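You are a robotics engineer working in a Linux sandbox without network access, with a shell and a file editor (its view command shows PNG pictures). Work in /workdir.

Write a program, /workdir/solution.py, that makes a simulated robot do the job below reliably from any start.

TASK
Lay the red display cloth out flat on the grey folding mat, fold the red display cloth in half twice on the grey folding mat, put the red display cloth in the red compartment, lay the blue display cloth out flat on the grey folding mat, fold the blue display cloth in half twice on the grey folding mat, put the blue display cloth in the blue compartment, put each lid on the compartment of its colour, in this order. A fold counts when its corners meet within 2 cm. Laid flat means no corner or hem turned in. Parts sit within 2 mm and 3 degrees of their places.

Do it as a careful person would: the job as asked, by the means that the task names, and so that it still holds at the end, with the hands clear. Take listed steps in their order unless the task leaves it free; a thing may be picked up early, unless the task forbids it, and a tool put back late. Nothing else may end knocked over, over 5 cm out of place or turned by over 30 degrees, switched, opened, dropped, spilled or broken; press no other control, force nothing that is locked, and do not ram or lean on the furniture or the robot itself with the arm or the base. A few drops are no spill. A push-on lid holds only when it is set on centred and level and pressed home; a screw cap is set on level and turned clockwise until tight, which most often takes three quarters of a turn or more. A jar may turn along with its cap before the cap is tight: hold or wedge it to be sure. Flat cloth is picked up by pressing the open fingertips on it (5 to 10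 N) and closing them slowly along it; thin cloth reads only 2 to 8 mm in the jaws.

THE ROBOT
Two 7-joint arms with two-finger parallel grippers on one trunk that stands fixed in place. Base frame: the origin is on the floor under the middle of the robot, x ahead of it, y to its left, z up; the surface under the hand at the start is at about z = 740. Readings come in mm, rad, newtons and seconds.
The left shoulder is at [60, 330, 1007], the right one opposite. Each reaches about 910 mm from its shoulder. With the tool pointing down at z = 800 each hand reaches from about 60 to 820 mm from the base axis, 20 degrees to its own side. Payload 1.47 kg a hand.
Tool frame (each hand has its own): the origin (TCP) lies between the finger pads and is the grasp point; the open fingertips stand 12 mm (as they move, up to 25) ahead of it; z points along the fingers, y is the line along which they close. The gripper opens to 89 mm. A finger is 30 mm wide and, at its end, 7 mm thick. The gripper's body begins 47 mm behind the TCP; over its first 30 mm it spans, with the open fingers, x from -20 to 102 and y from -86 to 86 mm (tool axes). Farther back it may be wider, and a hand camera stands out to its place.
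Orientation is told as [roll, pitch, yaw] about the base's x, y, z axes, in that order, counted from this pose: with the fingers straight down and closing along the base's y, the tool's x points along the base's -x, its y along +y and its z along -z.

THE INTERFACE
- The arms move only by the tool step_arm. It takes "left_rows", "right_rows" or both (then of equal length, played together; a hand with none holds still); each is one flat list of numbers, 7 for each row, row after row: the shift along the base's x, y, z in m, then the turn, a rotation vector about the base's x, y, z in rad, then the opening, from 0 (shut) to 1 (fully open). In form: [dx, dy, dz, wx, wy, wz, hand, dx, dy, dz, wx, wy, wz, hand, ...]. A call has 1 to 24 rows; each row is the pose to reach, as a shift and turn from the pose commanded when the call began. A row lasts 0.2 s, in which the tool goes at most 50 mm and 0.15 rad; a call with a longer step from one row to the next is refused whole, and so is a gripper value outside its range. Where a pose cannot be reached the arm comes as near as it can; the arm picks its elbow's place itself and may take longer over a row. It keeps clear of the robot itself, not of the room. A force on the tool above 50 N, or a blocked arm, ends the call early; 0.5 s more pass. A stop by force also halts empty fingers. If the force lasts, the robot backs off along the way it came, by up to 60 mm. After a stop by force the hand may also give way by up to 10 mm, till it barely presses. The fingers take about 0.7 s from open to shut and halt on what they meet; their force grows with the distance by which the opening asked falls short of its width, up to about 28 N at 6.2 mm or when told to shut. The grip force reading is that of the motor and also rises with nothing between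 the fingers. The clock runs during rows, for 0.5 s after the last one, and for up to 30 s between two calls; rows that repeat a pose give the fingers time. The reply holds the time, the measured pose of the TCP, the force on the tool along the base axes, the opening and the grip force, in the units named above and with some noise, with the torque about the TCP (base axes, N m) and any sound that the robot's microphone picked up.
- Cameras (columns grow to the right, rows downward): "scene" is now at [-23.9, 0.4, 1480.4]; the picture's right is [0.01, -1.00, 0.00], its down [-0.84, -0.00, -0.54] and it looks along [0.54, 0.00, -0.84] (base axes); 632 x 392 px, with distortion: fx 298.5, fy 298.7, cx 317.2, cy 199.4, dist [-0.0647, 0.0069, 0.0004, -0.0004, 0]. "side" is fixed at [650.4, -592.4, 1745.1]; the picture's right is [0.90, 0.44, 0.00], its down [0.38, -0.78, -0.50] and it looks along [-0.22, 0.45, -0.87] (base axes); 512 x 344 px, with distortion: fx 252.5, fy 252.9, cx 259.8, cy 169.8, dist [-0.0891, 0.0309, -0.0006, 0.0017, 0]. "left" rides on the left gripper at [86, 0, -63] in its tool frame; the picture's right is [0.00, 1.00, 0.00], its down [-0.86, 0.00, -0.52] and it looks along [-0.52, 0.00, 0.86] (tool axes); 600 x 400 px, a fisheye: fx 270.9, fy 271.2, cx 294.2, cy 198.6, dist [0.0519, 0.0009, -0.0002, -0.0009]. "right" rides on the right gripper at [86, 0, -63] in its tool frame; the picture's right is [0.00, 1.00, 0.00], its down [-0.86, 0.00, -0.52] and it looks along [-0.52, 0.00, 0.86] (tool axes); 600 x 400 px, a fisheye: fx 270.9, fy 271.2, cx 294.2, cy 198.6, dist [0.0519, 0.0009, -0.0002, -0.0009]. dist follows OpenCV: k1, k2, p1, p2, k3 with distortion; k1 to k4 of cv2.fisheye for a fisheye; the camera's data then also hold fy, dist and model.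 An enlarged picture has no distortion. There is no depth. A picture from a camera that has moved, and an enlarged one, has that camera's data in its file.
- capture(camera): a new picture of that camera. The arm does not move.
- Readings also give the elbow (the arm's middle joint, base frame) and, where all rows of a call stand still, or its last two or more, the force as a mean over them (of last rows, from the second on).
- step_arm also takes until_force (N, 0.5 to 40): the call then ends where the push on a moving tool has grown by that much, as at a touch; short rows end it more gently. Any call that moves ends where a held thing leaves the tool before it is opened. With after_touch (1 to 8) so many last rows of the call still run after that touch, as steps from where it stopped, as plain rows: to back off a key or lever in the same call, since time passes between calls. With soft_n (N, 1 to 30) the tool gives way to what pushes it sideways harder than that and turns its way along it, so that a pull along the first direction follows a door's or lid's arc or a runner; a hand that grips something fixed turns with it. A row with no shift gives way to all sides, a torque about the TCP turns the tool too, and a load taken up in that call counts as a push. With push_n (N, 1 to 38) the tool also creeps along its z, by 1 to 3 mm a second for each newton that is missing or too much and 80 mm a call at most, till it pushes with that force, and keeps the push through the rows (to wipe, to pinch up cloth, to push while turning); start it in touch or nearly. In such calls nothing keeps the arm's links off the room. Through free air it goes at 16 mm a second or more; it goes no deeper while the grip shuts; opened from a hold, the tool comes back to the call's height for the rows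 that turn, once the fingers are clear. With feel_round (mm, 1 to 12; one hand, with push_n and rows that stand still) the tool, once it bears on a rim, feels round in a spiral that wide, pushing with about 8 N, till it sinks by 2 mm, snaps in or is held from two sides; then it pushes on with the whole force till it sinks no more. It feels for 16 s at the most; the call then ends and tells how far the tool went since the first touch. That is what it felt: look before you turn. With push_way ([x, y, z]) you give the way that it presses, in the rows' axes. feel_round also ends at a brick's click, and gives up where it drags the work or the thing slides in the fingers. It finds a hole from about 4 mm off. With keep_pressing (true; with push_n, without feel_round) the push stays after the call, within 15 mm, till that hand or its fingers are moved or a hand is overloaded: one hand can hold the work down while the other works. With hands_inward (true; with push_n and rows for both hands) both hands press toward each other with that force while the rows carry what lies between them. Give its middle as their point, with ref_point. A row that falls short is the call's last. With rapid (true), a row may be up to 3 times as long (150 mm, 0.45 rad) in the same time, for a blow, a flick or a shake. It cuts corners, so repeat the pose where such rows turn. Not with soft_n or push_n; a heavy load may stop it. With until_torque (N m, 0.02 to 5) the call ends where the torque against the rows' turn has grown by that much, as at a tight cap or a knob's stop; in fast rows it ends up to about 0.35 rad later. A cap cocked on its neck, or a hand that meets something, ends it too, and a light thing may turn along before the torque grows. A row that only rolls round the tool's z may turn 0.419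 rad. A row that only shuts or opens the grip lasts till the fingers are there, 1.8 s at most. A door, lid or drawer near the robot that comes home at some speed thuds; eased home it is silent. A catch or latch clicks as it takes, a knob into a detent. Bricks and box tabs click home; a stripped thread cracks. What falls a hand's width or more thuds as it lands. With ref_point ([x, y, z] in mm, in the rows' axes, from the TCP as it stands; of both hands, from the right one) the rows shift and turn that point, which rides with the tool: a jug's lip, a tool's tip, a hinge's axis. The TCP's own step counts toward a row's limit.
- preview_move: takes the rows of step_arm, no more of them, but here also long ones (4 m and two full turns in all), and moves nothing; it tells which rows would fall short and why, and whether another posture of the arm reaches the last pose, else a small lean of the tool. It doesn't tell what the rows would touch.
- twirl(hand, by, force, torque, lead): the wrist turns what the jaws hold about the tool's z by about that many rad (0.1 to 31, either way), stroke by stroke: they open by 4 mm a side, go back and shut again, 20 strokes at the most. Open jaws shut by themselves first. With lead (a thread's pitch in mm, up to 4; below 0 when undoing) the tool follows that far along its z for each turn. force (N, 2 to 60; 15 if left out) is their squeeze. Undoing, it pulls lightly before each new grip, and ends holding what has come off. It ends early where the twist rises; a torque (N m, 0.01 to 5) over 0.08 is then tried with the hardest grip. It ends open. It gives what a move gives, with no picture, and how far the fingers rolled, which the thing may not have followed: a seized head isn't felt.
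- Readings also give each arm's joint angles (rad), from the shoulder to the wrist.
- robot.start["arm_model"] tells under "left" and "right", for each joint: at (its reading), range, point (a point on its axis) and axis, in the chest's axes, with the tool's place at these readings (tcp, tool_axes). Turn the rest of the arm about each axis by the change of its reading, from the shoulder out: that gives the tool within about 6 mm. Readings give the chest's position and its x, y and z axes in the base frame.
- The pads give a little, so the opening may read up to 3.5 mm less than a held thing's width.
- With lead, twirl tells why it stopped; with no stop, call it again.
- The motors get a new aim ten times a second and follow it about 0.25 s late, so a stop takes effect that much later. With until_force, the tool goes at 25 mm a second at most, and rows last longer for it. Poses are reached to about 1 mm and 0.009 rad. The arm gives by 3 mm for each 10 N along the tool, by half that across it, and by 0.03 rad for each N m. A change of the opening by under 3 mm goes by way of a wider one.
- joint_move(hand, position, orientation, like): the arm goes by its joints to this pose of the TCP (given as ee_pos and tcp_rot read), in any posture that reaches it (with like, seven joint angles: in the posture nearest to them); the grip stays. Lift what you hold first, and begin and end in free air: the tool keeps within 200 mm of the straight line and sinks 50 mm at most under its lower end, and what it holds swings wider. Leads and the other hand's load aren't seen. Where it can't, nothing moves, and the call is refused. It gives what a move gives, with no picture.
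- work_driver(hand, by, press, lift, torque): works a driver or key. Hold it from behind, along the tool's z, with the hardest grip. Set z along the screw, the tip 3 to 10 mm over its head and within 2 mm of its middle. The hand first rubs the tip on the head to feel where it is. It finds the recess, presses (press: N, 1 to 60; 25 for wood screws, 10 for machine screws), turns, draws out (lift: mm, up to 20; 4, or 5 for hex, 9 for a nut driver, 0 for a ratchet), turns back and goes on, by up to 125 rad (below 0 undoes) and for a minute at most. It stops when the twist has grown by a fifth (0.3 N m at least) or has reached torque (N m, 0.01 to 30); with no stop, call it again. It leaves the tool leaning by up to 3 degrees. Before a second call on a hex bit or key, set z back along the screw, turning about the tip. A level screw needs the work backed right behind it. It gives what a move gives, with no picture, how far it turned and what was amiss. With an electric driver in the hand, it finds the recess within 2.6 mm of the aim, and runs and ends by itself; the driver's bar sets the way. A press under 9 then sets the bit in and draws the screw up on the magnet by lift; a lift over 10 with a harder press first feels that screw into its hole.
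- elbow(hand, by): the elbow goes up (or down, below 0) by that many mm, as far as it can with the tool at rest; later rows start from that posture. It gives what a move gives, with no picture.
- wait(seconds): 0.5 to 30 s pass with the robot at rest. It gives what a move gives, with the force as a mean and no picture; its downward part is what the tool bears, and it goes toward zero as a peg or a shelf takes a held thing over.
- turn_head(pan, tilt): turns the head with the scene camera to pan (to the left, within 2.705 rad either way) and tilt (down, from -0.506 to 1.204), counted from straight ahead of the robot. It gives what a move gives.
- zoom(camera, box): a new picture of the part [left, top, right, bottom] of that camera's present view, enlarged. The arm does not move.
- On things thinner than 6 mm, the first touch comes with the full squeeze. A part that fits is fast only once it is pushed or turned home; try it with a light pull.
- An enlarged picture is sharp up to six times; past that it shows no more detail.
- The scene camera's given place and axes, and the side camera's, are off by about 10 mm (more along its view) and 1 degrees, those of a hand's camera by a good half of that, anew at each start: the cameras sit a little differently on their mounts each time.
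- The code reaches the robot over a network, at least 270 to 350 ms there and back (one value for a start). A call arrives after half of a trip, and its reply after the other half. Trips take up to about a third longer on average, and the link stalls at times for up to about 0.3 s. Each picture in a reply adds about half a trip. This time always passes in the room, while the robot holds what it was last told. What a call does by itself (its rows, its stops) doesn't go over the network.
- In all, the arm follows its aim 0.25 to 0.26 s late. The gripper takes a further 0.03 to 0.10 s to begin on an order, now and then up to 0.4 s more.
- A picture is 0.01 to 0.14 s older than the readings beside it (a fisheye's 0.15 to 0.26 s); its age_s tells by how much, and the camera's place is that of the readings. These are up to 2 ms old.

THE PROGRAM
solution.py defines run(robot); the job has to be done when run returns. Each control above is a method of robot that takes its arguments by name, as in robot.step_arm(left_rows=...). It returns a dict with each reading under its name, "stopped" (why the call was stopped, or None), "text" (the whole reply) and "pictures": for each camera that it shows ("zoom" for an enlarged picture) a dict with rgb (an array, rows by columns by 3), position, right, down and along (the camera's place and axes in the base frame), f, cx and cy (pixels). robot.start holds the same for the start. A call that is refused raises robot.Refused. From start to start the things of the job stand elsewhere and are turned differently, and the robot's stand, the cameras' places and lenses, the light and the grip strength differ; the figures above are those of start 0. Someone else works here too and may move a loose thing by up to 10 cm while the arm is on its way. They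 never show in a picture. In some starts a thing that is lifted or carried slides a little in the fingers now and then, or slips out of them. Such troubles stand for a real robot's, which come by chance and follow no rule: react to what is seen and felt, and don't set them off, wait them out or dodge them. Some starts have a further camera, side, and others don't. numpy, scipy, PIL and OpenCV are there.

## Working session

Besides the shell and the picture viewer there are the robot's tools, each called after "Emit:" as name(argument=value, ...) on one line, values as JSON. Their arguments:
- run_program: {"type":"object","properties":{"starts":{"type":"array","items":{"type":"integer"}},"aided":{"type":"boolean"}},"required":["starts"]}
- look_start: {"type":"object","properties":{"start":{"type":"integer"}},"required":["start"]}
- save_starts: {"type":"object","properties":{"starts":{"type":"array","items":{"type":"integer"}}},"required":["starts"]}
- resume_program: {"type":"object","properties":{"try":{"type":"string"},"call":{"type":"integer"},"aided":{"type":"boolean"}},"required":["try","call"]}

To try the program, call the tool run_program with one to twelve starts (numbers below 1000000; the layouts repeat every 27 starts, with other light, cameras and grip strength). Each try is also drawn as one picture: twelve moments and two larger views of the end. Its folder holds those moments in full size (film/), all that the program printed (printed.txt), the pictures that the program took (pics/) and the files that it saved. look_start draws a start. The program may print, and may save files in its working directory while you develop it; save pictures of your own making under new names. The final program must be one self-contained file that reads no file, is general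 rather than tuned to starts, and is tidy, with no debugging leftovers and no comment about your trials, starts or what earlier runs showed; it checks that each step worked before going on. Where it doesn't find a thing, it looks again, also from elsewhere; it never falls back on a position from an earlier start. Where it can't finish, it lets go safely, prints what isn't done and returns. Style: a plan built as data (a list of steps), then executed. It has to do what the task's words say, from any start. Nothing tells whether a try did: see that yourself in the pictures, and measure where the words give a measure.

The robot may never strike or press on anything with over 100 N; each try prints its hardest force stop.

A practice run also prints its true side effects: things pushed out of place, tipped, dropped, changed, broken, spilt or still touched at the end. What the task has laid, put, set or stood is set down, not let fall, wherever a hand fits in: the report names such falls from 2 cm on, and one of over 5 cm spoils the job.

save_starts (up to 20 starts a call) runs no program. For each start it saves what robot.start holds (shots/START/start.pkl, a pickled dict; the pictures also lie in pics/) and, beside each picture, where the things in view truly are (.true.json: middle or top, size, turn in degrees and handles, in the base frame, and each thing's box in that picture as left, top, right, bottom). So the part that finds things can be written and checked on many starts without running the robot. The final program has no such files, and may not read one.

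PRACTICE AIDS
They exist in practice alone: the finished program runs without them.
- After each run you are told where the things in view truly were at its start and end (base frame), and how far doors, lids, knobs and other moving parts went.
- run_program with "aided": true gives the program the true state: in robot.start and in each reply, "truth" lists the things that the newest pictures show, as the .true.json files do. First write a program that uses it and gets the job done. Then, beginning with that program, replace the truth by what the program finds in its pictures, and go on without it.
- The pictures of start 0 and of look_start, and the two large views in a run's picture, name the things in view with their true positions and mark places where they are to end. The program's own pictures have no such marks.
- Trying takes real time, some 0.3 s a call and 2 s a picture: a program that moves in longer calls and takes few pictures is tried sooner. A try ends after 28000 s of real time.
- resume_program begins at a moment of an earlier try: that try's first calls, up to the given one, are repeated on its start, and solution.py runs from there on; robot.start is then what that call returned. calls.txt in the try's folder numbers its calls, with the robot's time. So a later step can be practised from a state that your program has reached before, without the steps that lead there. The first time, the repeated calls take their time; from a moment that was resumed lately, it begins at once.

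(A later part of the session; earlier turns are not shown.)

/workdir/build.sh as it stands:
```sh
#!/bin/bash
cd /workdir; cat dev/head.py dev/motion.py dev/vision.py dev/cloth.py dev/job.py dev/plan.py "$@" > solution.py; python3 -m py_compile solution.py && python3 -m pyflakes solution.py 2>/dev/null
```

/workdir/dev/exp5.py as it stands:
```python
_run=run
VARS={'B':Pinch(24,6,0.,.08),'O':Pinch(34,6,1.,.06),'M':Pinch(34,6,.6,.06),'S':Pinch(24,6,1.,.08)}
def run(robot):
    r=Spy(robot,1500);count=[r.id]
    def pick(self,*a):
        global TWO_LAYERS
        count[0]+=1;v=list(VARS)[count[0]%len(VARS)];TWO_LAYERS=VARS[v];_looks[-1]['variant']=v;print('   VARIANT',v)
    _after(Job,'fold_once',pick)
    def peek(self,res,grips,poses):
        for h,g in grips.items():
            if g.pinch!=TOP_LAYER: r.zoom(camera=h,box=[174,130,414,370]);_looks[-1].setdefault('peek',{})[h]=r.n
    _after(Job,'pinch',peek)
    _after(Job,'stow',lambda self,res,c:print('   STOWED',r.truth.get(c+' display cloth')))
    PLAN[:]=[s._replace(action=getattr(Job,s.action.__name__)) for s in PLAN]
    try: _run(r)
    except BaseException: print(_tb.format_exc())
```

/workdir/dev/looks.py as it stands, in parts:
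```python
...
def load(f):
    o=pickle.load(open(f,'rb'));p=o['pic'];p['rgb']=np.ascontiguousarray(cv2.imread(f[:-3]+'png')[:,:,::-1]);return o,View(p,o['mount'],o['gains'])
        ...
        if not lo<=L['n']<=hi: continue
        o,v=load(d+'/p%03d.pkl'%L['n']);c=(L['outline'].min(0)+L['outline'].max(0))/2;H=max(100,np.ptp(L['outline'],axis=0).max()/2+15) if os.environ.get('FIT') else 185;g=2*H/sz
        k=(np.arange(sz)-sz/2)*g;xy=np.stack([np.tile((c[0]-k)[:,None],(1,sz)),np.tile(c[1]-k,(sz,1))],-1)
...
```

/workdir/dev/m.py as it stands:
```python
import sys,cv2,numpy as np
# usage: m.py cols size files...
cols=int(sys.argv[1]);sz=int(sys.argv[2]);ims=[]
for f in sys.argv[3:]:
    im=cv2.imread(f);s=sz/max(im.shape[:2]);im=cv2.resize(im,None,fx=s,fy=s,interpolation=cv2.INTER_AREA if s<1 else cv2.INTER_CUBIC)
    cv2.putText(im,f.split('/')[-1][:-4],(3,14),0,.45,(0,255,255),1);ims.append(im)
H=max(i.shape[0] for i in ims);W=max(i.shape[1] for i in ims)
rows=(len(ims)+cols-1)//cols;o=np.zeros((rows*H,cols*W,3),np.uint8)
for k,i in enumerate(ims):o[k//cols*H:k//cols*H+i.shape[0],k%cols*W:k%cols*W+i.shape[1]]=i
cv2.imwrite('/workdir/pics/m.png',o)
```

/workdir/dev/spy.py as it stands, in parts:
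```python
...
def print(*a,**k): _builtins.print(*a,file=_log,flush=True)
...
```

Emit:
run_program(starts=[0,1,2,3,4,5,7,8,9,12,13,14], aided=true)

```text
start 0: the program ran to its end; ended at 62 s after 30 calls; force stops 0; side effects: none; picture: runs/009_start0/film.png
truly, at the start (base frame, mm): red display cloth middle [363.0, 347.0, 761.0], its own corners [[402.0, 351.0, 743.0], [421.0, 288.0, 744.0], [406.0, 251.0, 743.0], [281.0, 377.0, 742.0]], 24% lying open; grey folding mat top [440.0, 86.0, 742.0], turned -90.0 degrees; red compartment top [337.0, -197.0, 746.0], turned -90.0 degrees; blue display cloth middle [593.0, 396.0, 760.0], its own corners [[571.0, 419.0, 741.0], [584.0, 476.0, 759.0], [686.0, 464.0, 745.0], [531.0, 369.0, 760.0]], 22% lying open; blue compartment top [513.0, -197.0, 746.0], turned -90.0 degrees; red box lid middle [592.0, -411.0, 756.0], turned 166.0 degrees; blue box lid middle [346.0, -426.0, 756.0], turned -175.0 degrees; cloth box middle [425.0, -197.0, 762.0], turned -90.0 degrees
truly, at the end (base frame, mm): red display cloth middle [363.0, 347.0, 761.0], its own corners [[402.0, 351.0, 743.0], [421.0, 288.0, 744.0], [406.0, 251.0, 743.0], [281.0, 377.0, 742.0]], 24% lying open; grey folding mat top [440.0, 86.0, 742.0], turned -90.0 degrees; red compartment top [337.0, -197.0, 746.0], turned -90.0 degrees; blue display cloth middle [593.0, 396.0, 760.0], its own corners [[571.0, 419.0, 741.0], [584.0, 476.0, 759.0], [686.0, 464.0, 745.0], [531.0, 369.0, 760.0]], 22% lying open; blue compartment top [513.0, -197.0, 746.0], turned -90.0 degrees; red box lid middle [592.0, -411.0, 756.0], turned 166.0 degrees; blue box lid middle [346.0, -426.0, 756.0], turned -175.0 degrees; cloth box middle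 [425.0, -197.0, 762.0], turned -90.0 degrees

start 1: the program ran to its end; ended at 63 s after 31 calls; force stops 0; side effects: none; picture: runs/009_start1/film.png
truly, at the start (base frame, mm): red display cloth middle [380.0, 241.0, 761.0], its own corners [[408.0, 240.0, 741.0], [431.0, 178.0, 755.0], [381.0, 147.0, 741.0], [429.0, 313.0, 741.0]], 20% lying open; grey folding mat top [490.0, -64.0, 742.0], turned -90.0 degrees; red compartment top [387.0, -347.0, 746.0], turned -90.0 degrees; blue display cloth middle [625.0, 241.0, 758.0], its own corners [[593.0, 259.0, 743.0], [595.0, 328.0, 754.0], [597.0, 331.0, 743.0], [695.0, 175.0, 742.0]], 27% lying open; blue compartment top [563.0, -347.0, 746.0], turned -90.0 degrees; red box lid middle [632.0, -575.0, 756.0], turned 83.0 degrees; blue box lid middle [403.0, -572.0, 756.0], turned -116.0 degrees; cloth box middle [475.0, -347.0, 762.0], turned -90.0 degrees
truly, at the end (base frame, mm): red display cloth middle [380.0, 241.0, 761.0], its own corners [[408.0, 240.0, 741.0], [431.0, 178.0, 755.0], [381.0, 147.0, 741.0], [429.0, 313.0, 741.0]], 20% lying open; grey folding mat top [490.0, -64.0, 742.0], turned -90.0 degrees; red compartment top [387.0, -347.0, 746.0], turned -90.0 degrees; blue display cloth middle [625.0, 241.0, 758.0], its own corners [[593.0, 259.0, 743.0], [595.0, 328.0, 754.0], [597.0, 331.0, 743.0], [695.0, 175.0, 742.0]], 27% lying open; blue compartment top [563.0, -347.0, 746.0], turned -90.0 degrees; red box lid middle [632.0, -575.0, 756.0], turned 83.0 degrees; blue box lid middle [403.0, -572.0, 756.0], turned -116.0 degrees; cloth box middle [475.0, -347.0, 762.0], turned -90.0 degrees

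start 2: the program ran to its end; ended at 67 s after 35 calls; force stops 0; side effects: none; picture: runs/009_start2/film.png
truly, at the start (base frame, mm): red display cloth middle [585.0, 423.0, 760.0], its own corners [[606.0, 408.0, 741.0], [622.0, 351.0, 760.0], [584.0, 317.0, 741.0], [546.0, 505.0, 741.0]], 21% lying open; grey folding mat top [640.0, 86.0, 742.0], turned -90.0 degrees; red compartment top [537.0, -197.0, 746.0], turned -90.0 degrees; blue display cloth middle [784.0, 397.0, 758.0], its own corners [[757.0, 434.0, 742.0], [774.0, 485.0, 758.0], [900.0, 467.0, 741.0], [766.0, 307.0, 742.0]], 31% lying open; blue compartment top [713.0, -197.0, 746.0], turned -90.0 degrees; red box lid middle [824.0, -422.0, 756.0], turned -76.0 degrees; blue box lid middle [568.0, -455.0, 756.0], turned -102.0 degrees; cloth box middle [625.0, -197.0, 762.0], turned -90.0 degrees
truly, at the end (base frame, mm): red display cloth middle [585.0, 423.0, 760.0], its own corners [[606.0, 408.0, 741.0], [622.0, 351.0, 760.0], [584.0, 317.0, 741.0], [546.0, 505.0, 741.0]], 21% lying open; grey folding mat top [640.0, 86.0, 742.0], turned -90.0 degrees; red compartment top [537.0, -197.0, 746.0], turned -90.0 degrees; blue display cloth middle [784.0, 397.0, 758.0], its own corners [[757.0, 434.0, 742.0], [774.0, 485.0, 758.0], [900.0, 467.0, 741.0], [766.0, 307.0, 742.0]], 31% lying open; blue compartment top [713.0, -197.0, 746.0], turned -90.0 degrees; red box lid middle [824.0, -422.0, 756.0], turned -76.0 degrees; blue box lid middle [568.0, -455.0, 756.0], turned -102.0 degrees; cloth box middle [625.0, -197.0, 762.0], turned -90.0 degrees

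start 3: the program ran to its end; ended at 65 s after 32 calls; force stops 0; side effects: none; picture: runs/009_start3/film.png
truly, at the start (base frame, mm): red display cloth middle [576.0, 318.0, 758.0], its own corners [[615.0, 292.0, 742.0], [563.0, 242.0, 741.0], [526.0, 226.0, 741.0], [557.0, 434.0, 742.0]], 32% lying open; grey folding mat top [640.0, 36.0, 742.0], turned -90.0 degrees; red compartment top [537.0, -247.0, 746.0], turned -90.0 degrees; blue display cloth middle [762.0, 299.0, 765.0], its own corners [[738.0, 319.0, 741.0], [751.0, 379.0, 761.0], [799.0, 397.0, 741.0], [715.0, 245.0, 796.0]], 17% lying open; blue compartment top [713.0, -247.0, 746.0], turned -90.0 degrees; red box lid middle [779.0, -524.0, 756.0], turned -88.0 degrees; blue box lid middle [535.0, -494.0, 756.0], turned -101.0 degrees; cloth box middle [625.0, -247.0, 762.0], turned -90.0 degrees
truly, at the end (base frame, mm): red display cloth middle [576.0, 318.0, 758.0], its own corners [[615.0, 292.0, 742.0], [563.0, 242.0, 741.0], [526.0, 226.0, 741.0], [557.0, 434.0, 742.0]], 32% lying open; grey folding mat top [640.0, 36.0, 742.0], turned -90.0 degrees; red compartment top [537.0, -247.0, 746.0], turned -90.0 degrees; blue display cloth middle [762.0, 299.0, 765.0], its own corners [[738.0, 319.0, 741.0], [751.0, 379.0, 761.0], [799.0, 397.0, 741.0], [715.0, 245.0, 796.0]], 17% lying open; blue compartment top [713.0, -247.0, 746.0], turned -90.0 degrees; red box lid middle [779.0, -524.0, 756.0], turned -88.0 degrees; blue box lid middle [535.0, -494.0, 756.0], turned -101.0 degrees; cloth box middle [625.0, -247.0, 762.0], turned -90.0 degrees

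start 4: the program ran to its end; ended at 61 s after 30 calls; force stops 0; side effects: none; picture: runs/009_start4/film.png
truly, at the start (base frame, mm): red display cloth middle [428.0, 343.0, 761.0], its own corners [[455.0, 323.0, 741.0], [434.0, 263.0, 758.0], [375.0, 241.0, 744.0], [394.0, 419.0, 742.0]], 24% lying open; grey folding mat top [490.0, 86.0, 742.0], turned -90.0 degrees; red compartment top [387.0, -197.0, 746.0], turned -90.0 degrees; blue display cloth middle [621.0, 428.0, 761.0], its own corners [[603.0, 453.0, 742.0], [625.0, 504.0, 753.0], [720.0, 486.0, 741.0], [545.0, 415.0, 741.0]], 22% lying open; blue compartment top [563.0, -197.0, 746.0], turned -90.0 degrees; red box lid middle [598.0, -419.0, 756.0], turned 156.0 degrees; blue box lid middle [378.0, -419.0, 756.0], turned -90.0 degrees; cloth box middle [475.0, -197.0, 762.0], turned -90.0 degrees
truly, at the end (base frame, mm): red display cloth middle [428.0, 343.0, 761.0], its own corners [[455.0, 323.0, 741.0], [434.0, 263.0, 758.0], [375.0, 241.0, 744.0], [394.0, 419.0, 742.0]], 24% lying open; grey folding mat top [490.0, 86.0, 742.0], turned -90.0 degrees; red compartment top [387.0, -197.0, 746.0], turned -90.0 degrees; blue display cloth middle [621.0, 428.0, 761.0], its own corners [[603.0, 453.0, 742.0], [625.0, 504.0, 753.0], [720.0, 486.0, 741.0], [545.0, 415.0, 741.0]], 22% lying open; blue compartment top [563.0, -197.0, 746.0], turned -90.0 degrees; red box lid middle [598.0, -419.0, 756.0], turned 156.0 degrees; blue box lid middle [378.0, -419.0, 756.0], turned -90.0 degrees; cloth box middle [475.0, -197.0, 762.0], turned -90.0 degrees

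start 5: the program ran to its end; ended at 64 s after 32 calls; force stops 0; side effects: none; picture: runs/009_start5/film.png
truly, at the start (base frame, mm): red display cloth middle [469.0, 235.0, 756.0], its own corners [[495.0, 223.0, 742.0], [491.0, 168.0, 749.0], [411.0, 131.0, 748.0], [556.0, 242.0, 741.0]], 25% lying open; grey folding mat top [490.0, -64.0, 742.0], turned -90.0 degrees; red compartment top [387.0, -347.0, 746.0], turned -90.0 degrees; blue display cloth middle [595.0, 196.0, 758.0], its own corners [[572.0, 228.0, 743.0], [578.0, 295.0, 762.0], [622.0, 293.0, 749.0], [649.0, 104.0, 743.0]], 28% lying open; blue compartment top [563.0, -347.0, 746.0], turned -90.0 degrees; red box lid middle [762.0, -580.0, 756.0], turned -136.0 degrees; blue box lid middle [466.0, -611.0, 756.0], turned 5.0 degrees; cloth box middle [475.0, -347.0, 762.0], turned -90.0 degrees
truly, at the end (base frame, mm): red display cloth middle [469.0, 235.0, 756.0], its own corners [[495.0, 223.0, 742.0], [491.0, 168.0, 749.0], [411.0, 131.0, 748.0], [556.0, 242.0, 741.0]], 25% lying open; grey folding mat top [490.0, -64.0, 742.0], turned -90.0 degrees; red compartment top [387.0, -347.0, 746.0], turned -90.0 degrees; blue display cloth middle [595.0, 196.0, 758.0], its own corners [[572.0, 228.0, 743.0], [578.0, 295.0, 762.0], [622.0, 293.0, 749.0], [649.0, 104.0, 743.0]], 28% lying open; blue compartment top [563.0, -347.0, 746.0], turned -90.0 degrees; red box lid middle [762.0, -580.0, 756.0], turned -136.0 degrees; blue box lid middle [466.0, -611.0, 756.0], turned 5.0 degrees; cloth box middle [475.0, -347.0, 762.0], turned -90.0 degrees

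start 7: the program ran to its end; ended at 68 s after 32 calls; force stops 0; side effects: none; picture: runs/009_start7/film.png
truly, at the start (base frame, mm): red display cloth middle [454.0, 285.0, 757.0], its own corners [[509.0, 307.0, 748.0], [535.0, 261.0, 749.0], [439.0, 168.0, 742.0], [398.0, 334.0, 750.0]], 28% lying open; grey folding mat top [590.0, -14.0, 742.0], turned -90.0 degrees; red compartment top [487.0, -297.0, 746.0], turned -90.0 degrees; blue display cloth middle [695.0, 297.0, 760.0], its own corners [[644.0, 315.0, 743.0], [667.0, 377.0, 751.0], [770.0, 373.0, 742.0], [736.0, 212.0, 741.0]], 28% lying open; blue compartment top [663.0, -297.0, 746.0], turned -90.0 degrees; red box lid middle [759.0, -505.0, 756.0], turned -95.0 degrees; blue box lid middle [522.0, -520.0, 756.0], turned -79.0 degrees
truly, at the end (base frame, mm): red display cloth middle [454.0, 285.0, 757.0], its own corners [[509.0, 307.0, 748.0], [535.0, 261.0, 749.0], [439.0, 168.0, 742.0], [398.0, 334.0, 750.0]], 28% lying open; grey folding mat top [590.0, -14.0, 742.0], turned -90.0 degrees; red compartment top [487.0, -297.0, 746.0], turned -90.0 degrees; blue display cloth middle [695.0, 297.0, 760.0], its own corners [[644.0, 315.0, 743.0], [667.0, 377.0, 751.0], [770.0, 373.0, 742.0], [736.0, 212.0, 741.0]], 28% lying open; blue compartment top [663.0, -297.0, 746.0], turned -90.0 degrees; red box lid middle [759.0, -505.0, 756.0], turned -95.0 degrees; blue box lid middle [522.0, -520.0, 756.0], turned -79.0 degrees; cloth box middle [575.0, -297.0, 762.0], turned -90.0 degrees

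start 8: the program ran to its end; ended at 64 s after 30 calls; force stops 0; side effects: none; picture: runs/009_start8/film.png
truly, at the start (base frame, mm): red display cloth middle [420.0, 334.0, 761.0], its own corners [[449.0, 319.0, 741.0], [434.0, 247.0, 756.0], [401.0, 236.0, 741.0], [439.0, 408.0, 762.0]], 19% lying open; grey folding mat top [540.0, -14.0, 742.0], turned -90.0 degrees; red compartment top [437.0, -297.0, 746.0], turned -90.0 degrees; blue display cloth middle [668.0, 295.0, 758.0], its own corners [[646.0, 317.0, 741.0], [655.0, 373.0, 747.0], [772.0, 362.0, 741.0], [613.0, 233.0, 745.0]], 24% lying open; blue compartment top [613.0, -297.0, 746.0], turned -90.0 degrees; red box lid middle [806.0, -534.0, 756.0], turned -162.0 degrees; blue box lid middle [564.0, -531.0, 756.0], turned 160.0 degrees; cloth box middle [525.0, -297.0, 762.0], turned -90.0 degrees
truly, at the end (base frame, mm): red display cloth middle [420.0, 334.0, 761.0], its own corners [[449.0, 319.0, 741.0], [434.0, 247.0, 756.0], [401.0, 236.0, 741.0], [439.0, 408.0, 762.0]], 19% lying open; grey folding mat top [540.0, -14.0, 742.0], turned -90.0 degrees; red compartment top [437.0, -297.0, 746.0], turned -90.0 degrees; blue display cloth middle [668.0, 295.0, 758.0], its own corners [[646.0, 317.0, 741.0], [655.0, 373.0, 747.0], [772.0, 362.0, 741.0], [613.0, 233.0, 745.0]], 24% lying open; blue compartment top [613.0, -297.0, 746.0], turned -90.0 degrees; red box lid middle [806.0, -534.0, 756.0], turned -162.0 degrees; blue box lid middle [564.0, -531.0, 756.0], turned 160.0 degrees; cloth box middle [525.0, -297.0, 762.0], turned -90.0 degrees

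start 9: the program ran to its end; ended at 61 s after 31 calls; force stops 0; side effects: none; picture: runs/009_start9/film.png
truly, at the start (base frame, mm): red display cloth middle [417.0, 254.0, 755.0], its own corners [[449.0, 237.0, 741.0], [437.0, 177.0, 758.0], [389.0, 124.0, 743.0], [356.0, 360.0, 743.0]], 34% lying open; grey folding mat top [490.0, -14.0, 742.0], turned -90.0 degrees; red compartment top [387.0, -297.0, 746.0], turned -90.0 degrees; blue display cloth middle [643.0, 305.0, 761.0], its own corners [[624.0, 321.0, 742.0], [636.0, 374.0, 752.0], [738.0, 352.0, 741.0], [569.0, 344.0, 741.0]], 22% lying open; blue compartment top [563.0, -297.0, 746.0], turned -90.0 degrees; red box lid middle [639.0, -571.0, 756.0], turned -20.0 degrees; blue box lid middle [406.0, -557.0, 756.0], turned -89.0 degrees; cloth box middle [475.0, -297.0, 762.0], turned -90.0 degrees
truly, at the end (base frame, mm): red display cloth middle [417.0, 254.0, 755.0], its own corners [[449.0, 237.0, 741.0], [437.0, 177.0, 758.0], [389.0, 124.0, 743.0], [356.0, 360.0, 743.0]], 34% lying open; grey folding mat top [490.0, -14.0, 742.0], turned -90.0 degrees; red compartment top [387.0, -297.0, 746.0], turned -90.0 degrees; blue display cloth middle [643.0, 305.0, 761.0], its own corners [[624.0, 321.0, 742.0], [636.0, 374.0, 752.0], [738.0, 352.0, 741.0], [569.0, 344.0, 741.0]], 22% lying open; blue compartment top [563.0, -297.0, 746.0], turned -90.0 degrees; red box lid middle [639.0, -571.0, 756.0], turned -20.0 degrees; blue box lid middle [406.0, -557.0, 756.0], turned -89.0 degrees; cloth box middle [475.0, -297.0, 762.0], turned -90.0 degrees

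start 12: the program ran to its end; ended at 66 s after 31 calls; force stops 0; side effects: none; picture: runs/009_start12/film.png
truly, at the start (base frame, mm): red display cloth middle [513.0, 293.0, 756.0], its own corners [[529.0, 293.0, 742.0], [522.0, 239.0, 741.0], [473.0, 188.0, 741.0], [581.0, 354.0, 760.0]], 28% lying open; grey folding mat top [540.0, -14.0, 742.0], turned -90.0 degrees; red compartment top [437.0, -297.0, 746.0], turned -90.0 degrees; blue display cloth middle [613.0, 294.0, 760.0], its own corners [[590.0, 311.0, 741.0], [587.0, 373.0, 762.0], [635.0, 382.0, 741.0], [531.0, 275.0, 768.0]], 23% lying open; blue compartment top [613.0, -297.0, 746.0], turned -90.0 degrees; red box lid middle [723.0, -538.0, 756.0], turned -145.0 degrees; blue box lid middle [469.0, -505.0, 756.0], turned -87.0 degrees; cloth box middle [525.0, -297.0, 762.0], turned -90.0 degrees
truly, at the end (base frame, mm): red display cloth middle [513.0, 293.0, 756.0], its own corners [[529.0, 293.0, 742.0], [522.0, 239.0, 741.0], [473.0, 188.0, 741.0], [581.0, 354.0, 760.0]], 28% lying open; grey folding mat top [540.0, -14.0, 742.0], turned -90.0 degrees; red compartment top [437.0, -297.0, 746.0], turned -90.0 degrees; blue display cloth middle [613.0, 294.0, 760.0], its own corners [[590.0, 311.0, 741.0], [587.0, 373.0, 762.0], [635.0, 382.0, 741.0], [531.0, 275.0, 768.0]], 23% lying open; blue compartment top [613.0, -297.0, 746.0], turned -90.0 degrees; red box lid middle [723.0, -538.0, 756.0], turned -145.0 degrees; blue box lid middle [469.0, -505.0, 756.0], turned -87.0 degrees; cloth box middle [525.0, -297.0, 762.0], turned -90.0 degrees

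start 13: the program ran to its end; ended at 59 s after 30 calls; force stops 0; side effects: none; picture: runs/009_start13/film.png
truly, at the start (base frame, mm): red display cloth middle [338.0, 441.0, 758.0], its own corners [[365.0, 408.0, 742.0], [362.0, 349.0, 763.0], [270.0, 352.0, 741.0], [387.0, 505.0, 770.0]], 25% lying open; grey folding mat top [440.0, 86.0, 742.0], turned -90.0 degrees; red compartment top [337.0, -197.0, 746.0], turned -90.0 degrees; blue display cloth middle [533.0, 361.0, 759.0], its own corners [[490.0, 376.0, 741.0], [501.0, 442.0, 751.0], [634.0, 409.0, 741.0], [497.0, 300.0, 772.0]], 25% lying open; blue compartment top [513.0, -197.0, 746.0], turned -90.0 degrees; red box lid middle [587.0, -450.0, 756.0], turned -159.0 degrees; blue box lid middle [343.0, -453.0, 756.0], turned -101.0 degrees; cloth box middle [425.0, -197.0, 762.0], turned -90.0 degrees
truly, at the end (base frame, mm): red display cloth middle [338.0, 441.0, 758.0], its own corners [[365.0, 408.0, 742.0], [362.0, 349.0, 763.0], [270.0, 352.0, 741.0], [387.0, 505.0, 770.0]], 25% lying open; grey folding mat top [440.0, 86.0, 742.0], turned -90.0 degrees; red compartment top [337.0, -197.0, 746.0], turned -90.0 degrees; blue display cloth middle [533.0, 361.0, 759.0], its own corners [[490.0, 376.0, 741.0], [501.0, 442.0, 751.0], [634.0, 409.0, 741.0], [497.0, 300.0, 772.0]], 25% lying open; blue compartment top [513.0, -197.0, 746.0], turned -90.0 degrees; red box lid middle [587.0, -450.0, 756.0], turned -159.0 degrees; blue box lid middle [343.0, -453.0, 756.0], turned -101.0 degrees; cloth box middle [425.0, -197.0, 762.0], turned -90.0 degrees

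start 14: the program ran to its end; ended at 61 s after 30 calls; force stops 0; side effects: none; picture: runs/009_start14/film.png
truly, at the start (base frame, mm): red display cloth middle [364.0, 158.0, 758.0], its own corners [[410.0, 174.0, 743.0], [441.0, 124.0, 753.0], [321.0, 41.0, 744.0], [348.0, 232.0, 761.0]], 27% lying open; grey folding mat top [440.0, -114.0, 742.0], turned -90.0 degrees; red compartment top [337.0, -397.0, 746.0], turned -90.0 degrees; blue display cloth middle [606.0, 197.0, 759.0], its own corners [[587.0, 214.0, 742.0], [613.0, 260.0, 742.0], [709.0, 243.0, 743.0], [636.0, 126.0, 741.0]], 22% lying open; blue compartment top [513.0, -397.0, 746.0], turned -90.0 degrees; red box lid middle [589.0, -642.0, 756.0], turned -169.0 degrees; blue box lid middle [351.0, -633.0, 756.0], turned -167.0 degrees; cloth box middle [425.0, -397.0, 762.0], turned -90.0 degrees
truly, at the end (base frame, mm): red display cloth middle [364.0, 158.0, 758.0], its own corners [[410.0, 174.0, 743.0], [441.0, 124.0, 753.0], [321.0, 41.0, 744.0], [348.0, 232.0, 761.0]], 27% lying open; grey folding mat top [440.0, -114.0, 742.0], turned -90.0 degrees; red compartment top [337.0, -397.0, 746.0], turned -90.0 degrees; blue display cloth middle [606.0, 197.0, 759.0], its own corners [[587.0, 214.0, 742.0], [613.0, 260.0, 742.0], [709.0, 243.0, 743.0], [636.0, 126.0, 741.0]], 22% lying open; blue compartment top [513.0, -397.0, 746.0], turned -90.0 degrees; red box lid middle [589.0, -642.0, 756.0], turned -169.0 degrees; blue box lid middle [351.0, -633.0, 756.0], turned -167.0 degrees; cloth box middle [425.0, -397.0, 762.0], turned -90.0 degrees
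```

```bash
cd /workdir; tail -7 runs/009_start0/log.txt | cut -c1-250; grep -h -E 'joint_move|REFUSED' runs/009_start*/log.txt | cut -c1-260 | head -4
```

```text
    if _looks: _looks[-1]['grips']={h:tuple(g) for h,g in grips.items()};_save()
                                                                         ~~~~~^^
  File "solution.py", line 1317, in _save
    def _save(): _pickle.dump(_looks,open('looks.pkl','wb'))
                 ~~~~~~~~~~~~^^^^^^^^^^^^^^^^^^^^^^^^^^^^^^^
_pickle.PicklingError: Can't pickle <class '<run_path>.Pinch'>: import of module '<run_path>' failed

#16 survey joint_move['left'] r30 t34.1 | L n0 [437.2,492.7,965.4] F[1,-1,0] w88.8 g0 j0.0,0.0,1.1,1.0
#17 survey joint_move['right'] r31 t36.2 | R n0 [481.9,-145.7,1074.7] F[0,-1,0] w88.7 g0 j-0.1,0.1,1.4,1.8
#17 survey joint_move['left'] r33 t36.8 | L n0 [479.9,398.8,965.9] F[0,0,0] w89.2 g0 j-0.0,-0.0,1.1,1.2
#18 survey joint_move['right'] r34 t39.5 | R n0 [555.6,-59.2,1075.4] F[0,0,0] w88.5 g0 j-0.0,0.1,1.5,1.9
```

```bash
cd /workdir; sed -i "s/{h:tuple(g) for h,g in grips.items()}/{h:tuple(g[:2]) for h,g in grips.items()}/" dev/spy.py; sed -i 's/Spy(robot,1500)/Spy(robot,900)/' dev/exp5.py; ./build.sh dev/spy.py dev/exp5.py
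```

```text
(no output)
```

Emit:
run_program(starts=[3,4,9,14], aided=true)

```text
start 3: the program ran to its end; ended at 491 s after 188 calls; force stops 0; side effects: display cloth blue is still touched; picture: runs/010_start3/film.png
truly, at the start (base frame, mm): red display cloth middle [576.0, 318.0, 758.0], its own corners [[615.0, 292.0, 742.0], [563.0, 242.0, 741.0], [526.0, 226.0, 741.0], [557.0, 434.0, 742.0]], 32% lying open; grey folding mat top [640.0, 36.0, 742.0], turned -90.0 degrees; red compartment top [537.0, -247.0, 746.0], turned -90.0 degrees; blue display cloth middle [762.0, 299.0, 765.0], its own corners [[738.0, 319.0, 741.0], [751.0, 379.0, 761.0], [799.0, 397.0, 741.0], [715.0, 245.0, 796.0]], 17% lying open; blue compartment top [713.0, -247.0, 746.0], turned -90.0 degrees; red box lid middle [779.0, -524.0, 756.0], turned -88.0 degrees; blue box lid middle [535.0, -494.0, 756.0], turned -101.0 degrees; cloth box middle [625.0, -247.0, 762.0], turned -90.0 degrees
truly, at the end (base frame, mm): red display cloth middle [548.0, -217.0, 763.0], its own corners [[552.0, -132.0, 804.0], [498.0, -173.0, 754.0], [469.0, -200.0, 755.0], [549.0, -127.0, 799.0]], 28% lying open; grey folding mat top [640.0, 36.0, 742.0], turned -90.0 degrees; red compartment top [537.0, -247.0, 746.0], turned -90.0 degrees; blue display cloth middle [590.0, 31.0, 1000.0], its own corners [[638.0, 42.0, 948.0], [577.0, -156.0, 1023.0], [615.0, 35.0, 878.0], [576.0, 199.0, 1023.0]], 28% lying open; blue compartment top [713.0, -247.0, 746.0], turned -90.0 degrees; red box lid middle [779.0, -524.0, 756.0], turned -88.0 degrees; blue box lid middle [535.0, -494.0, 756.0], turned -101.0 degrees; cloth box middle [625.0, -247.0, 762.0], turned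 -90.0 degrees

start 4: the program ran to its end; ended at 478 s after 186 calls; force stops 0; side effects: display cloth blue is still touched; picture: runs/010_start4/film.png
truly, at the start (base frame, mm): red display cloth middle [428.0, 343.0, 761.0], its own corners [[455.0, 323.0, 741.0], [434.0, 263.0, 758.0], [375.0, 241.0, 744.0], [394.0, 419.0, 742.0]], 24% lying open; grey folding mat top [490.0, 86.0, 742.0], turned -90.0 degrees; red compartment top [387.0, -197.0, 746.0], turned -90.0 degrees; blue display cloth middle [621.0, 428.0, 761.0], its own corners [[603.0, 453.0, 742.0], [625.0, 504.0, 753.0], [720.0, 486.0, 741.0], [545.0, 415.0, 741.0]], 22% lying open; blue compartment top [563.0, -197.0, 746.0], turned -90.0 degrees; red box lid middle [598.0, -419.0, 756.0], turned 156.0 degrees; blue box lid middle [378.0, -419.0, 756.0], turned -90.0 degrees; cloth box middle [475.0, -197.0, 762.0], turned -90.0 degrees
truly, at the end (base frame, mm): red display cloth middle [386.0, -194.0, 752.0], its own corners [[320.0, -145.0, 749.0], [331.0, -144.0, 749.0], [323.0, -132.0, 757.0], [342.0, -142.0, 760.0]], 26% lying open; grey folding mat top [490.0, 86.0, 742.0], turned -90.0 degrees; red compartment top [387.0, -197.0, 746.0], turned -90.0 degrees; blue display cloth middle [439.0, 135.0, 749.0], its own corners [[453.0, 298.0, 741.0], [464.0, 210.0, 749.0], [469.0, -10.0, 750.0], [399.0, 169.0, 743.0]], 38% lying open; blue compartment top [563.0, -197.0, 746.0], turned -90.0 degrees; red box lid middle [598.0, -419.0, 756.0], turned 156.0 degrees; blue box lid middle [378.0, -419.0, 756.0], turned -90.0 degrees; cloth box middle [475.0, -197.0, 762.0], turned -90.0 degrees

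start 9: the program ran to its end; ended at 510 s after 264 calls; force stops 0; side effects: cloth lid red is still touched; picture: runs/010_start9/film.png
truly, at the start (base frame, mm): red display cloth middle [417.0, 254.0, 755.0], its own corners [[449.0, 237.0, 741.0], [437.0, 177.0, 758.0], [389.0, 124.0, 743.0], [356.0, 360.0, 743.0]], 34% lying open; grey folding mat top [490.0, -14.0, 742.0], turned -90.0 degrees; red compartment top [387.0, -297.0, 746.0], turned -90.0 degrees; blue display cloth middle [643.0, 305.0, 761.0], its own corners [[624.0, 321.0, 742.0], [636.0, 374.0, 752.0], [738.0, 352.0, 741.0], [569.0, 344.0, 741.0]], 22% lying open; blue compartment top [563.0, -297.0, 746.0], turned -90.0 degrees; red box lid middle [639.0, -571.0, 756.0], turned -20.0 degrees; blue box lid middle [406.0, -557.0, 756.0], turned -89.0 degrees; cloth box middle [475.0, -297.0, 762.0], turned -90.0 degrees
truly, at the end (base frame, mm): red display cloth middle [402.0, -254.0, 762.0], its own corners [[396.0, -170.0, 754.0], [330.0, -212.0, 755.0], [315.0, -263.0, 762.0], [426.0, -169.0, 798.0]], 31% lying open; grey folding mat top [490.0, -14.0, 742.0], turned -90.0 degrees; red compartment top [387.0, -293.0, 746.0], turned -91.0 degrees; blue display cloth middle [566.0, -263.0, 761.0], its own corners [[482.0, -235.0, 762.0], [579.0, -165.0, 797.0], [574.0, -168.0, 801.0], [501.0, -237.0, 761.0]], 31% lying open; blue compartment top [563.0, -295.0, 746.0], turned -91.0 degrees; red box lid middle [389.0, -295.0, 800.0], turned 0.0 degrees; blue box lid middle [406.0, -557.0, 756.0], turned -89.0 degrees; cloth box middle [475.0, -294.0, 762.0], turned -91.0 degrees

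start 14: the program ran to its end; ended at 505 s after 166 calls; force stops 0; side effects: display cloth blue is still touched; picture: runs/010_start14/film.png
truly, at the start (base frame, mm): red display cloth middle [364.0, 158.0, 758.0], its own corners [[410.0, 174.0, 743.0], [441.0, 124.0, 753.0], [321.0, 41.0, 744.0], [348.0, 232.0, 761.0]], 27% lying open; grey folding mat top [440.0, -114.0, 742.0], turned -90.0 degrees; red compartment top [337.0, -397.0, 746.0], turned -90.0 degrees; blue display cloth middle [606.0, 197.0, 759.0], its own corners [[587.0, 214.0, 742.0], [613.0, 260.0, 742.0], [709.0, 243.0, 743.0], [636.0, 126.0, 741.0]], 22% lying open; blue compartment top [513.0, -397.0, 746.0], turned -90.0 degrees; red box lid middle [589.0, -642.0, 756.0], turned -169.0 degrees; blue box lid middle [351.0, -633.0, 756.0], turned -167.0 degrees; cloth box middle [425.0, -397.0, 762.0], turned -90.0 degrees
truly, at the end (base frame, mm): red display cloth middle [338.0, -396.0, 752.0], its own corners [[293.0, -328.0, 754.0], [289.0, -341.0, 756.0], [283.0, -326.0, 753.0], [277.0, -357.0, 770.0]], 26% lying open; grey folding mat top [440.0, -114.0, 742.0], turned -90.0 degrees; red compartment top [337.0, -397.0, 746.0], turned -90.0 degrees; blue display cloth middle [597.0, 196.0, 754.0], its own corners [[583.0, 214.0, 742.0], [614.0, 259.0, 741.0], [705.0, 245.0, 741.0], [607.0, 109.0, 741.0]], 23% lying open; blue compartment top [513.0, -397.0, 746.0], turned -90.0 degrees; red box lid middle [589.0, -642.0, 756.0], turned -169.0 degrees; blue box lid middle [351.0, -633.0, 756.0], turned -167.0 degrees; cloth box middle [425.0, -397.0, 762.0], turned -90.0 degrees
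```

```bash
cd /workdir; sed -i 's/H=max(100,/H=max(85,/' dev/looks.py; PACK=1 FIT=1 python3 dev/looks.py 200 10 runs/010_start*; grep -h -E 'Trying|Could not|REFUSED|Error' runs/010_start*/log.txt | cut -c1-150 | sort | uniq -c
```

```text
      3 Could not fold the red cloth in half again: the corners of the red cloth do not meet.
      1 Could not put the red lid on the red compartment: the red lid does not go home.
      2 Trying again: the cloth is not in the fingers.
      1 Trying again: the hands would meet.
```

View /workdir/pics/m.png

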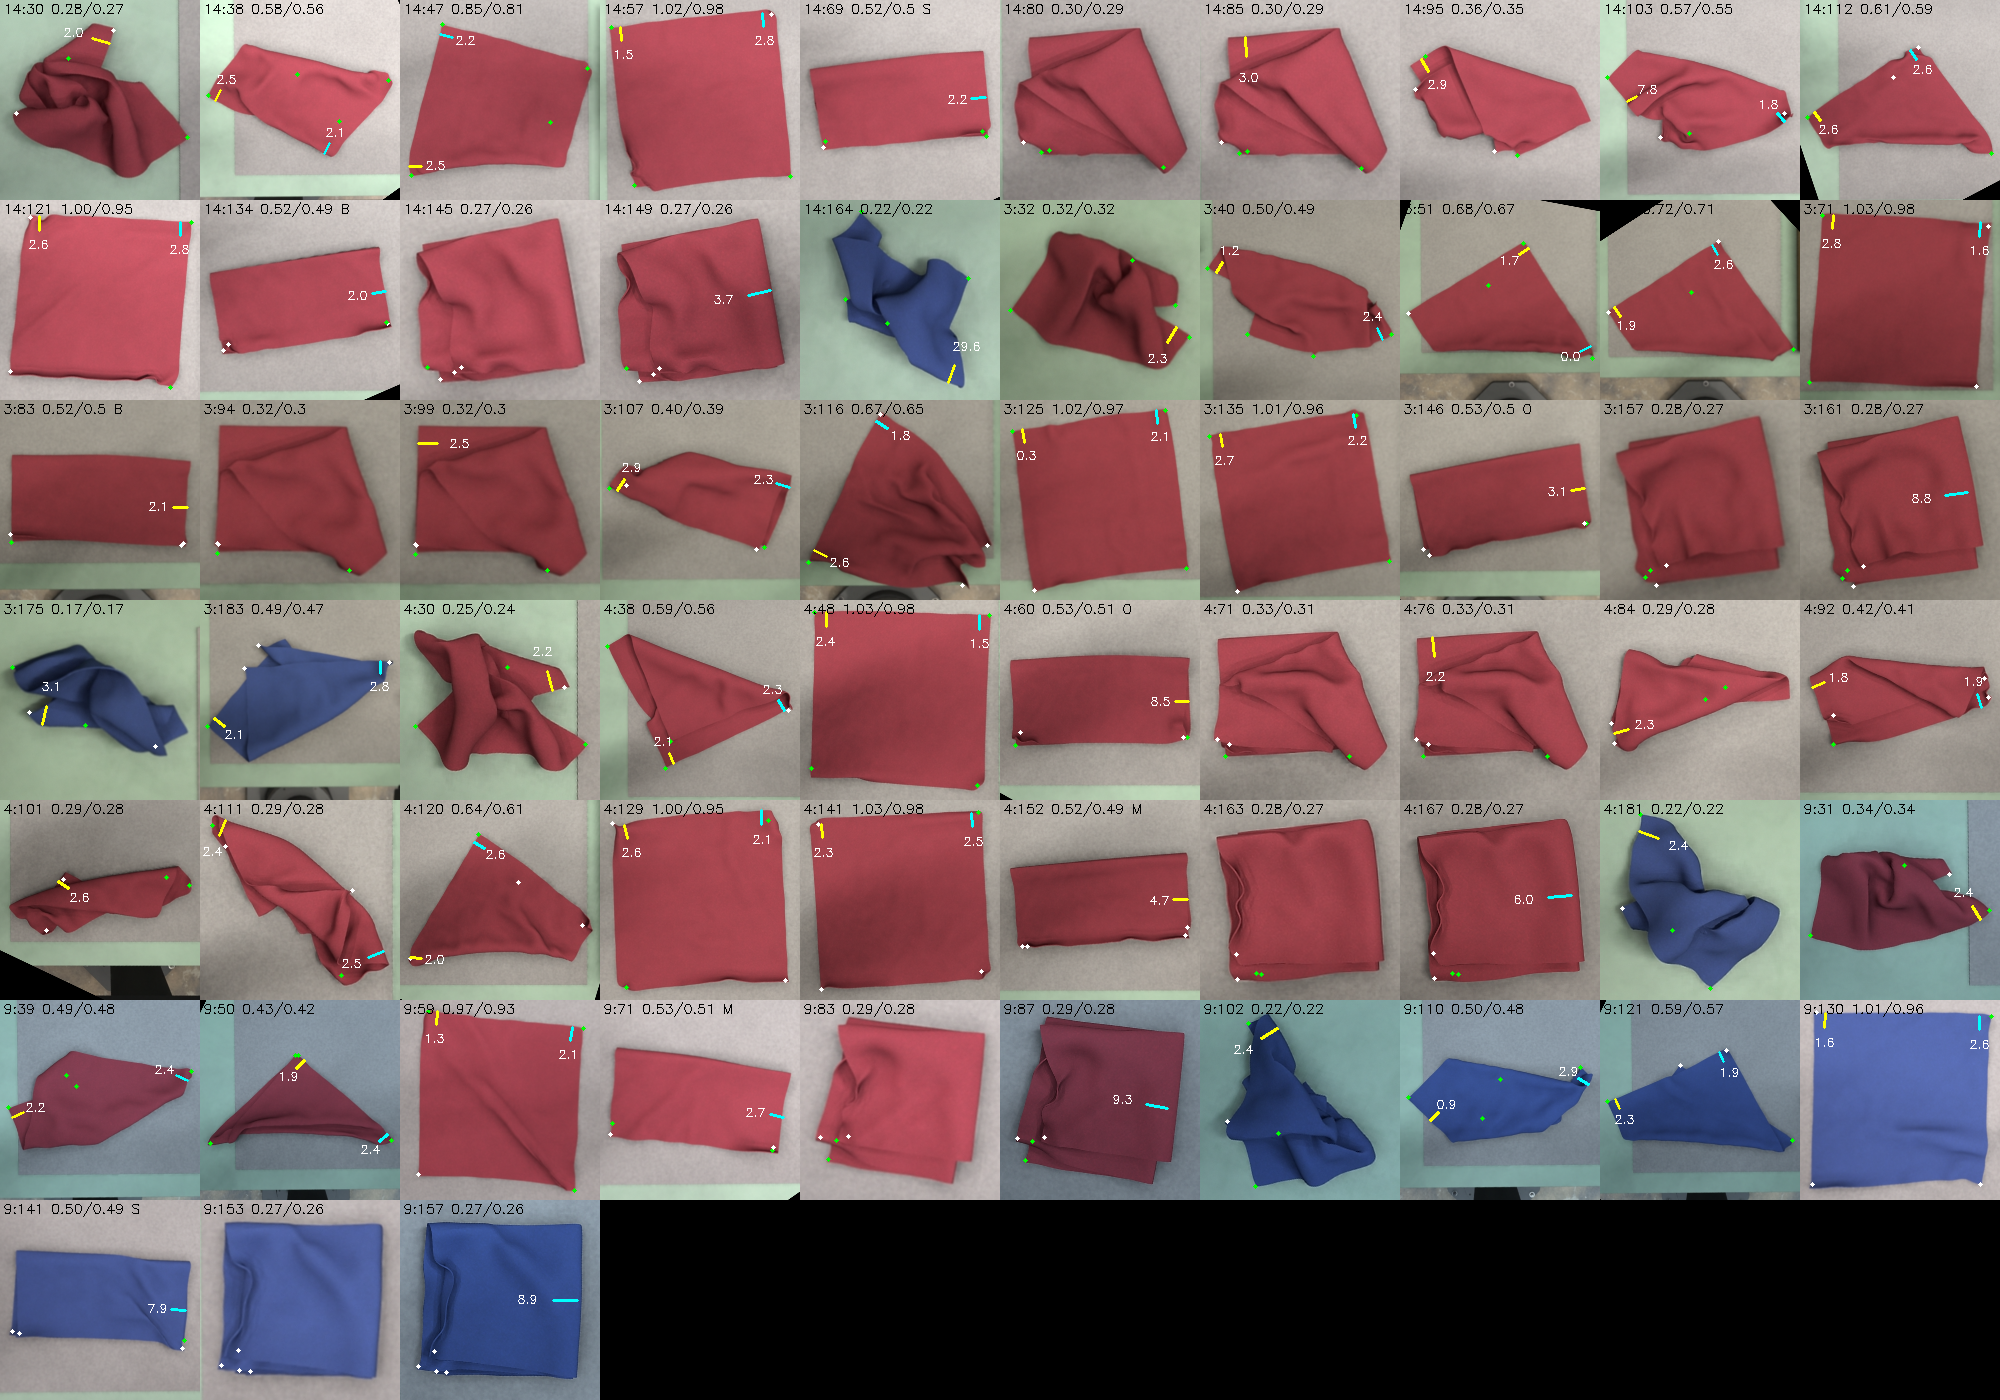

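```bash
cd /workdir; cat > dev/folds.py <<'E'
import pickle,glob,sys,numpy as np,itertools,re
from scipy.spatial.distance import pdist,squareform
for d in sys.argv[1:]:
    try: L=pickle.load(open(d+'/looks.pkl','rb'))
    except: continue
    out=[]
    for f in sorted(glob.glob(d+'/p*.pkl')):
        o=pickle.load(open(f,'rb'));n=int(f[-7:-4]);l=[x for x in L if x['n']==n]
        if not l: continue
        l=l[0];t=l['truth'];c=np.array(t['own_corners']);D=squareform(pdist(c));who=l.get('who','')
        pair=min((max(D[0,a],D[b,e]),D[0,a],D[b,e]) for a,b,e in((1,2,3),(2,1,3),(3,1,2)))
        if D.max()<60: out.append('%d:Q%.0f/%.0f%s'%(n,D.max(),pdist(c[:,:2]).max(),l.get('variant','')))
        elif pair[0]<45 and .44<t['lies_open']<.58: out.append('%d:H%.0f,%.0f%s'%(n,*pair[1:],l.get('variant','')))
        elif t['lies_open']>.88: out.append('%d:F%.2f'%(n,t['lies_open']))
        else: out.append('.')
    log=open(d+'/log.txt').read()
    for m in re.findall(r"STOWED (\{.*\})",log):
        t=eval(m);c=np.array(t['own_corners']);out.append('| S%.0f/%.0f top%s'%(pdist(c).max(),pdist(c[:,:2]).max(),t.get('top_z')))
    print(d.split('start')[-1],' '.join(out))
E
python3 dev/folds.py runs/010_start*; python3 - <<'E'
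import pickle,glob,subprocess
fs=[]
for d in sorted(glob.glob('runs/010_start*')):
    for l in pickle.load(open(d+'/looks.pkl','rb')):
        for h,n in l.get('peek',{}).items(): fs.append(d+'/p%03d.png'%n)
subprocess.run(['python3','dev/m.py','7','280']+fs)
E
sed -n '/^#157 /,/^#168 /p' runs/010_start9/log.txt | sed -E 's/ j[0-9.,-]+//g' | cut -c1-170
```

```text
14 . . . 57:F0.98 69:H9,11S . . . . . 121:F0.95 134:H19,14B 145:Q38/30 149:Q38/30 . | S37/33 top770.0
3 . . . . 71:F0.98 83:H19,8B . . . . 125:F0.97 135:F0.96 146:H15,14O 157:Q28/22 161:Q28/22 . . | S118/108 top806.0
4 . . 48:F0.98 60:H30,9O . . . . . . . 129:F0.95 141:F0.98 152:H10,17M 163:Q30/28 167:Q30/28 . | S25/22 top774.0
9 . . . 59:F0.93 71:H18,25M 83:Q39/28 87:Q39/28 . . . 130:F0.96 141:H11,15S 153:Q28/25 157:Q28/25 | S145/144 top807.0 | S125/121 top807.0
#157 look_down<see_cloth zoom['left'] r633 t
   CLOTH blue spread 0.27 sides [128. 128. 123. 132.] flat False TRUE 0.26 773.0 [[374, 120, 749], [373, 111, 750], [378, 135, 748], [391, 121, 769]]
#158 pinch<stow  r637 t372.7 | L n14 [434.2,412.4,966.0] F[0,1,0] w88.4 g0 | R n14 [433.9,4.8,783.5] F[0,0,0] w34.5 g0
#159 pinch<stow  r649 t376.7 | R n15 [435.8,25.1,769.1] F[-1,-1,5] w9.0 g28
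#160 pinch<stow  r653 t377.9 | R n2 [435.2,30.3,789.5] F[1,1,0] w8.9 g28
#161 peek<stow zoom['right'] r655 t
#162 stow  r665 t381.7 | R n12 [562.3,-146.0,897.5] F[0,-1,1] w8.9 g28
#163 box_stands<stow zoom['scene'] r666 t
   BOXFIT [ 1.93 -1.51  0.  ] 0.9
#164 stow  r675 t385.8 | R n13 [562.1,-336.4,782.9] F[0,0,-1] w8.9 g28
#165 stow  r678 t387.9 | R n6 [563.7,-339.4,842.4] F[0,-1,0] w27.4 g0
#166 look_down<see_box  r680 t391.5 | L n14 [475.0,201.4,965.4] F[0,1,1] w88.4 g0 | R n14 [474.0,-228.8,1034.2] F[0,1,0] w89.0 g0
#167 look_down<see_box zoom['right'] r681 t
   BOXFIT [ 0.26 -0.39  0.  ] 0.81
   BOX err [0.2 1.5] 0.5
   STOWED {'name': 'blue display cloth', 'centre': [566.0, -265.0, 761.0], 'corners': [[482.0, -236.0, 750.0], [501.0, -361.0, 754.0], [615.0, -323.0, 756.0], [579.0, -16
Done: put the blue cloth in the blue compartment.
#168 look_down<see_box  r682 t393.0 | L n1 [476.1,200.7,965.3] F[0,1,0] w88.4 g0 | R n1 [474.1,-228.8,1034.1] F[1,0,0] w89.0 g0
```

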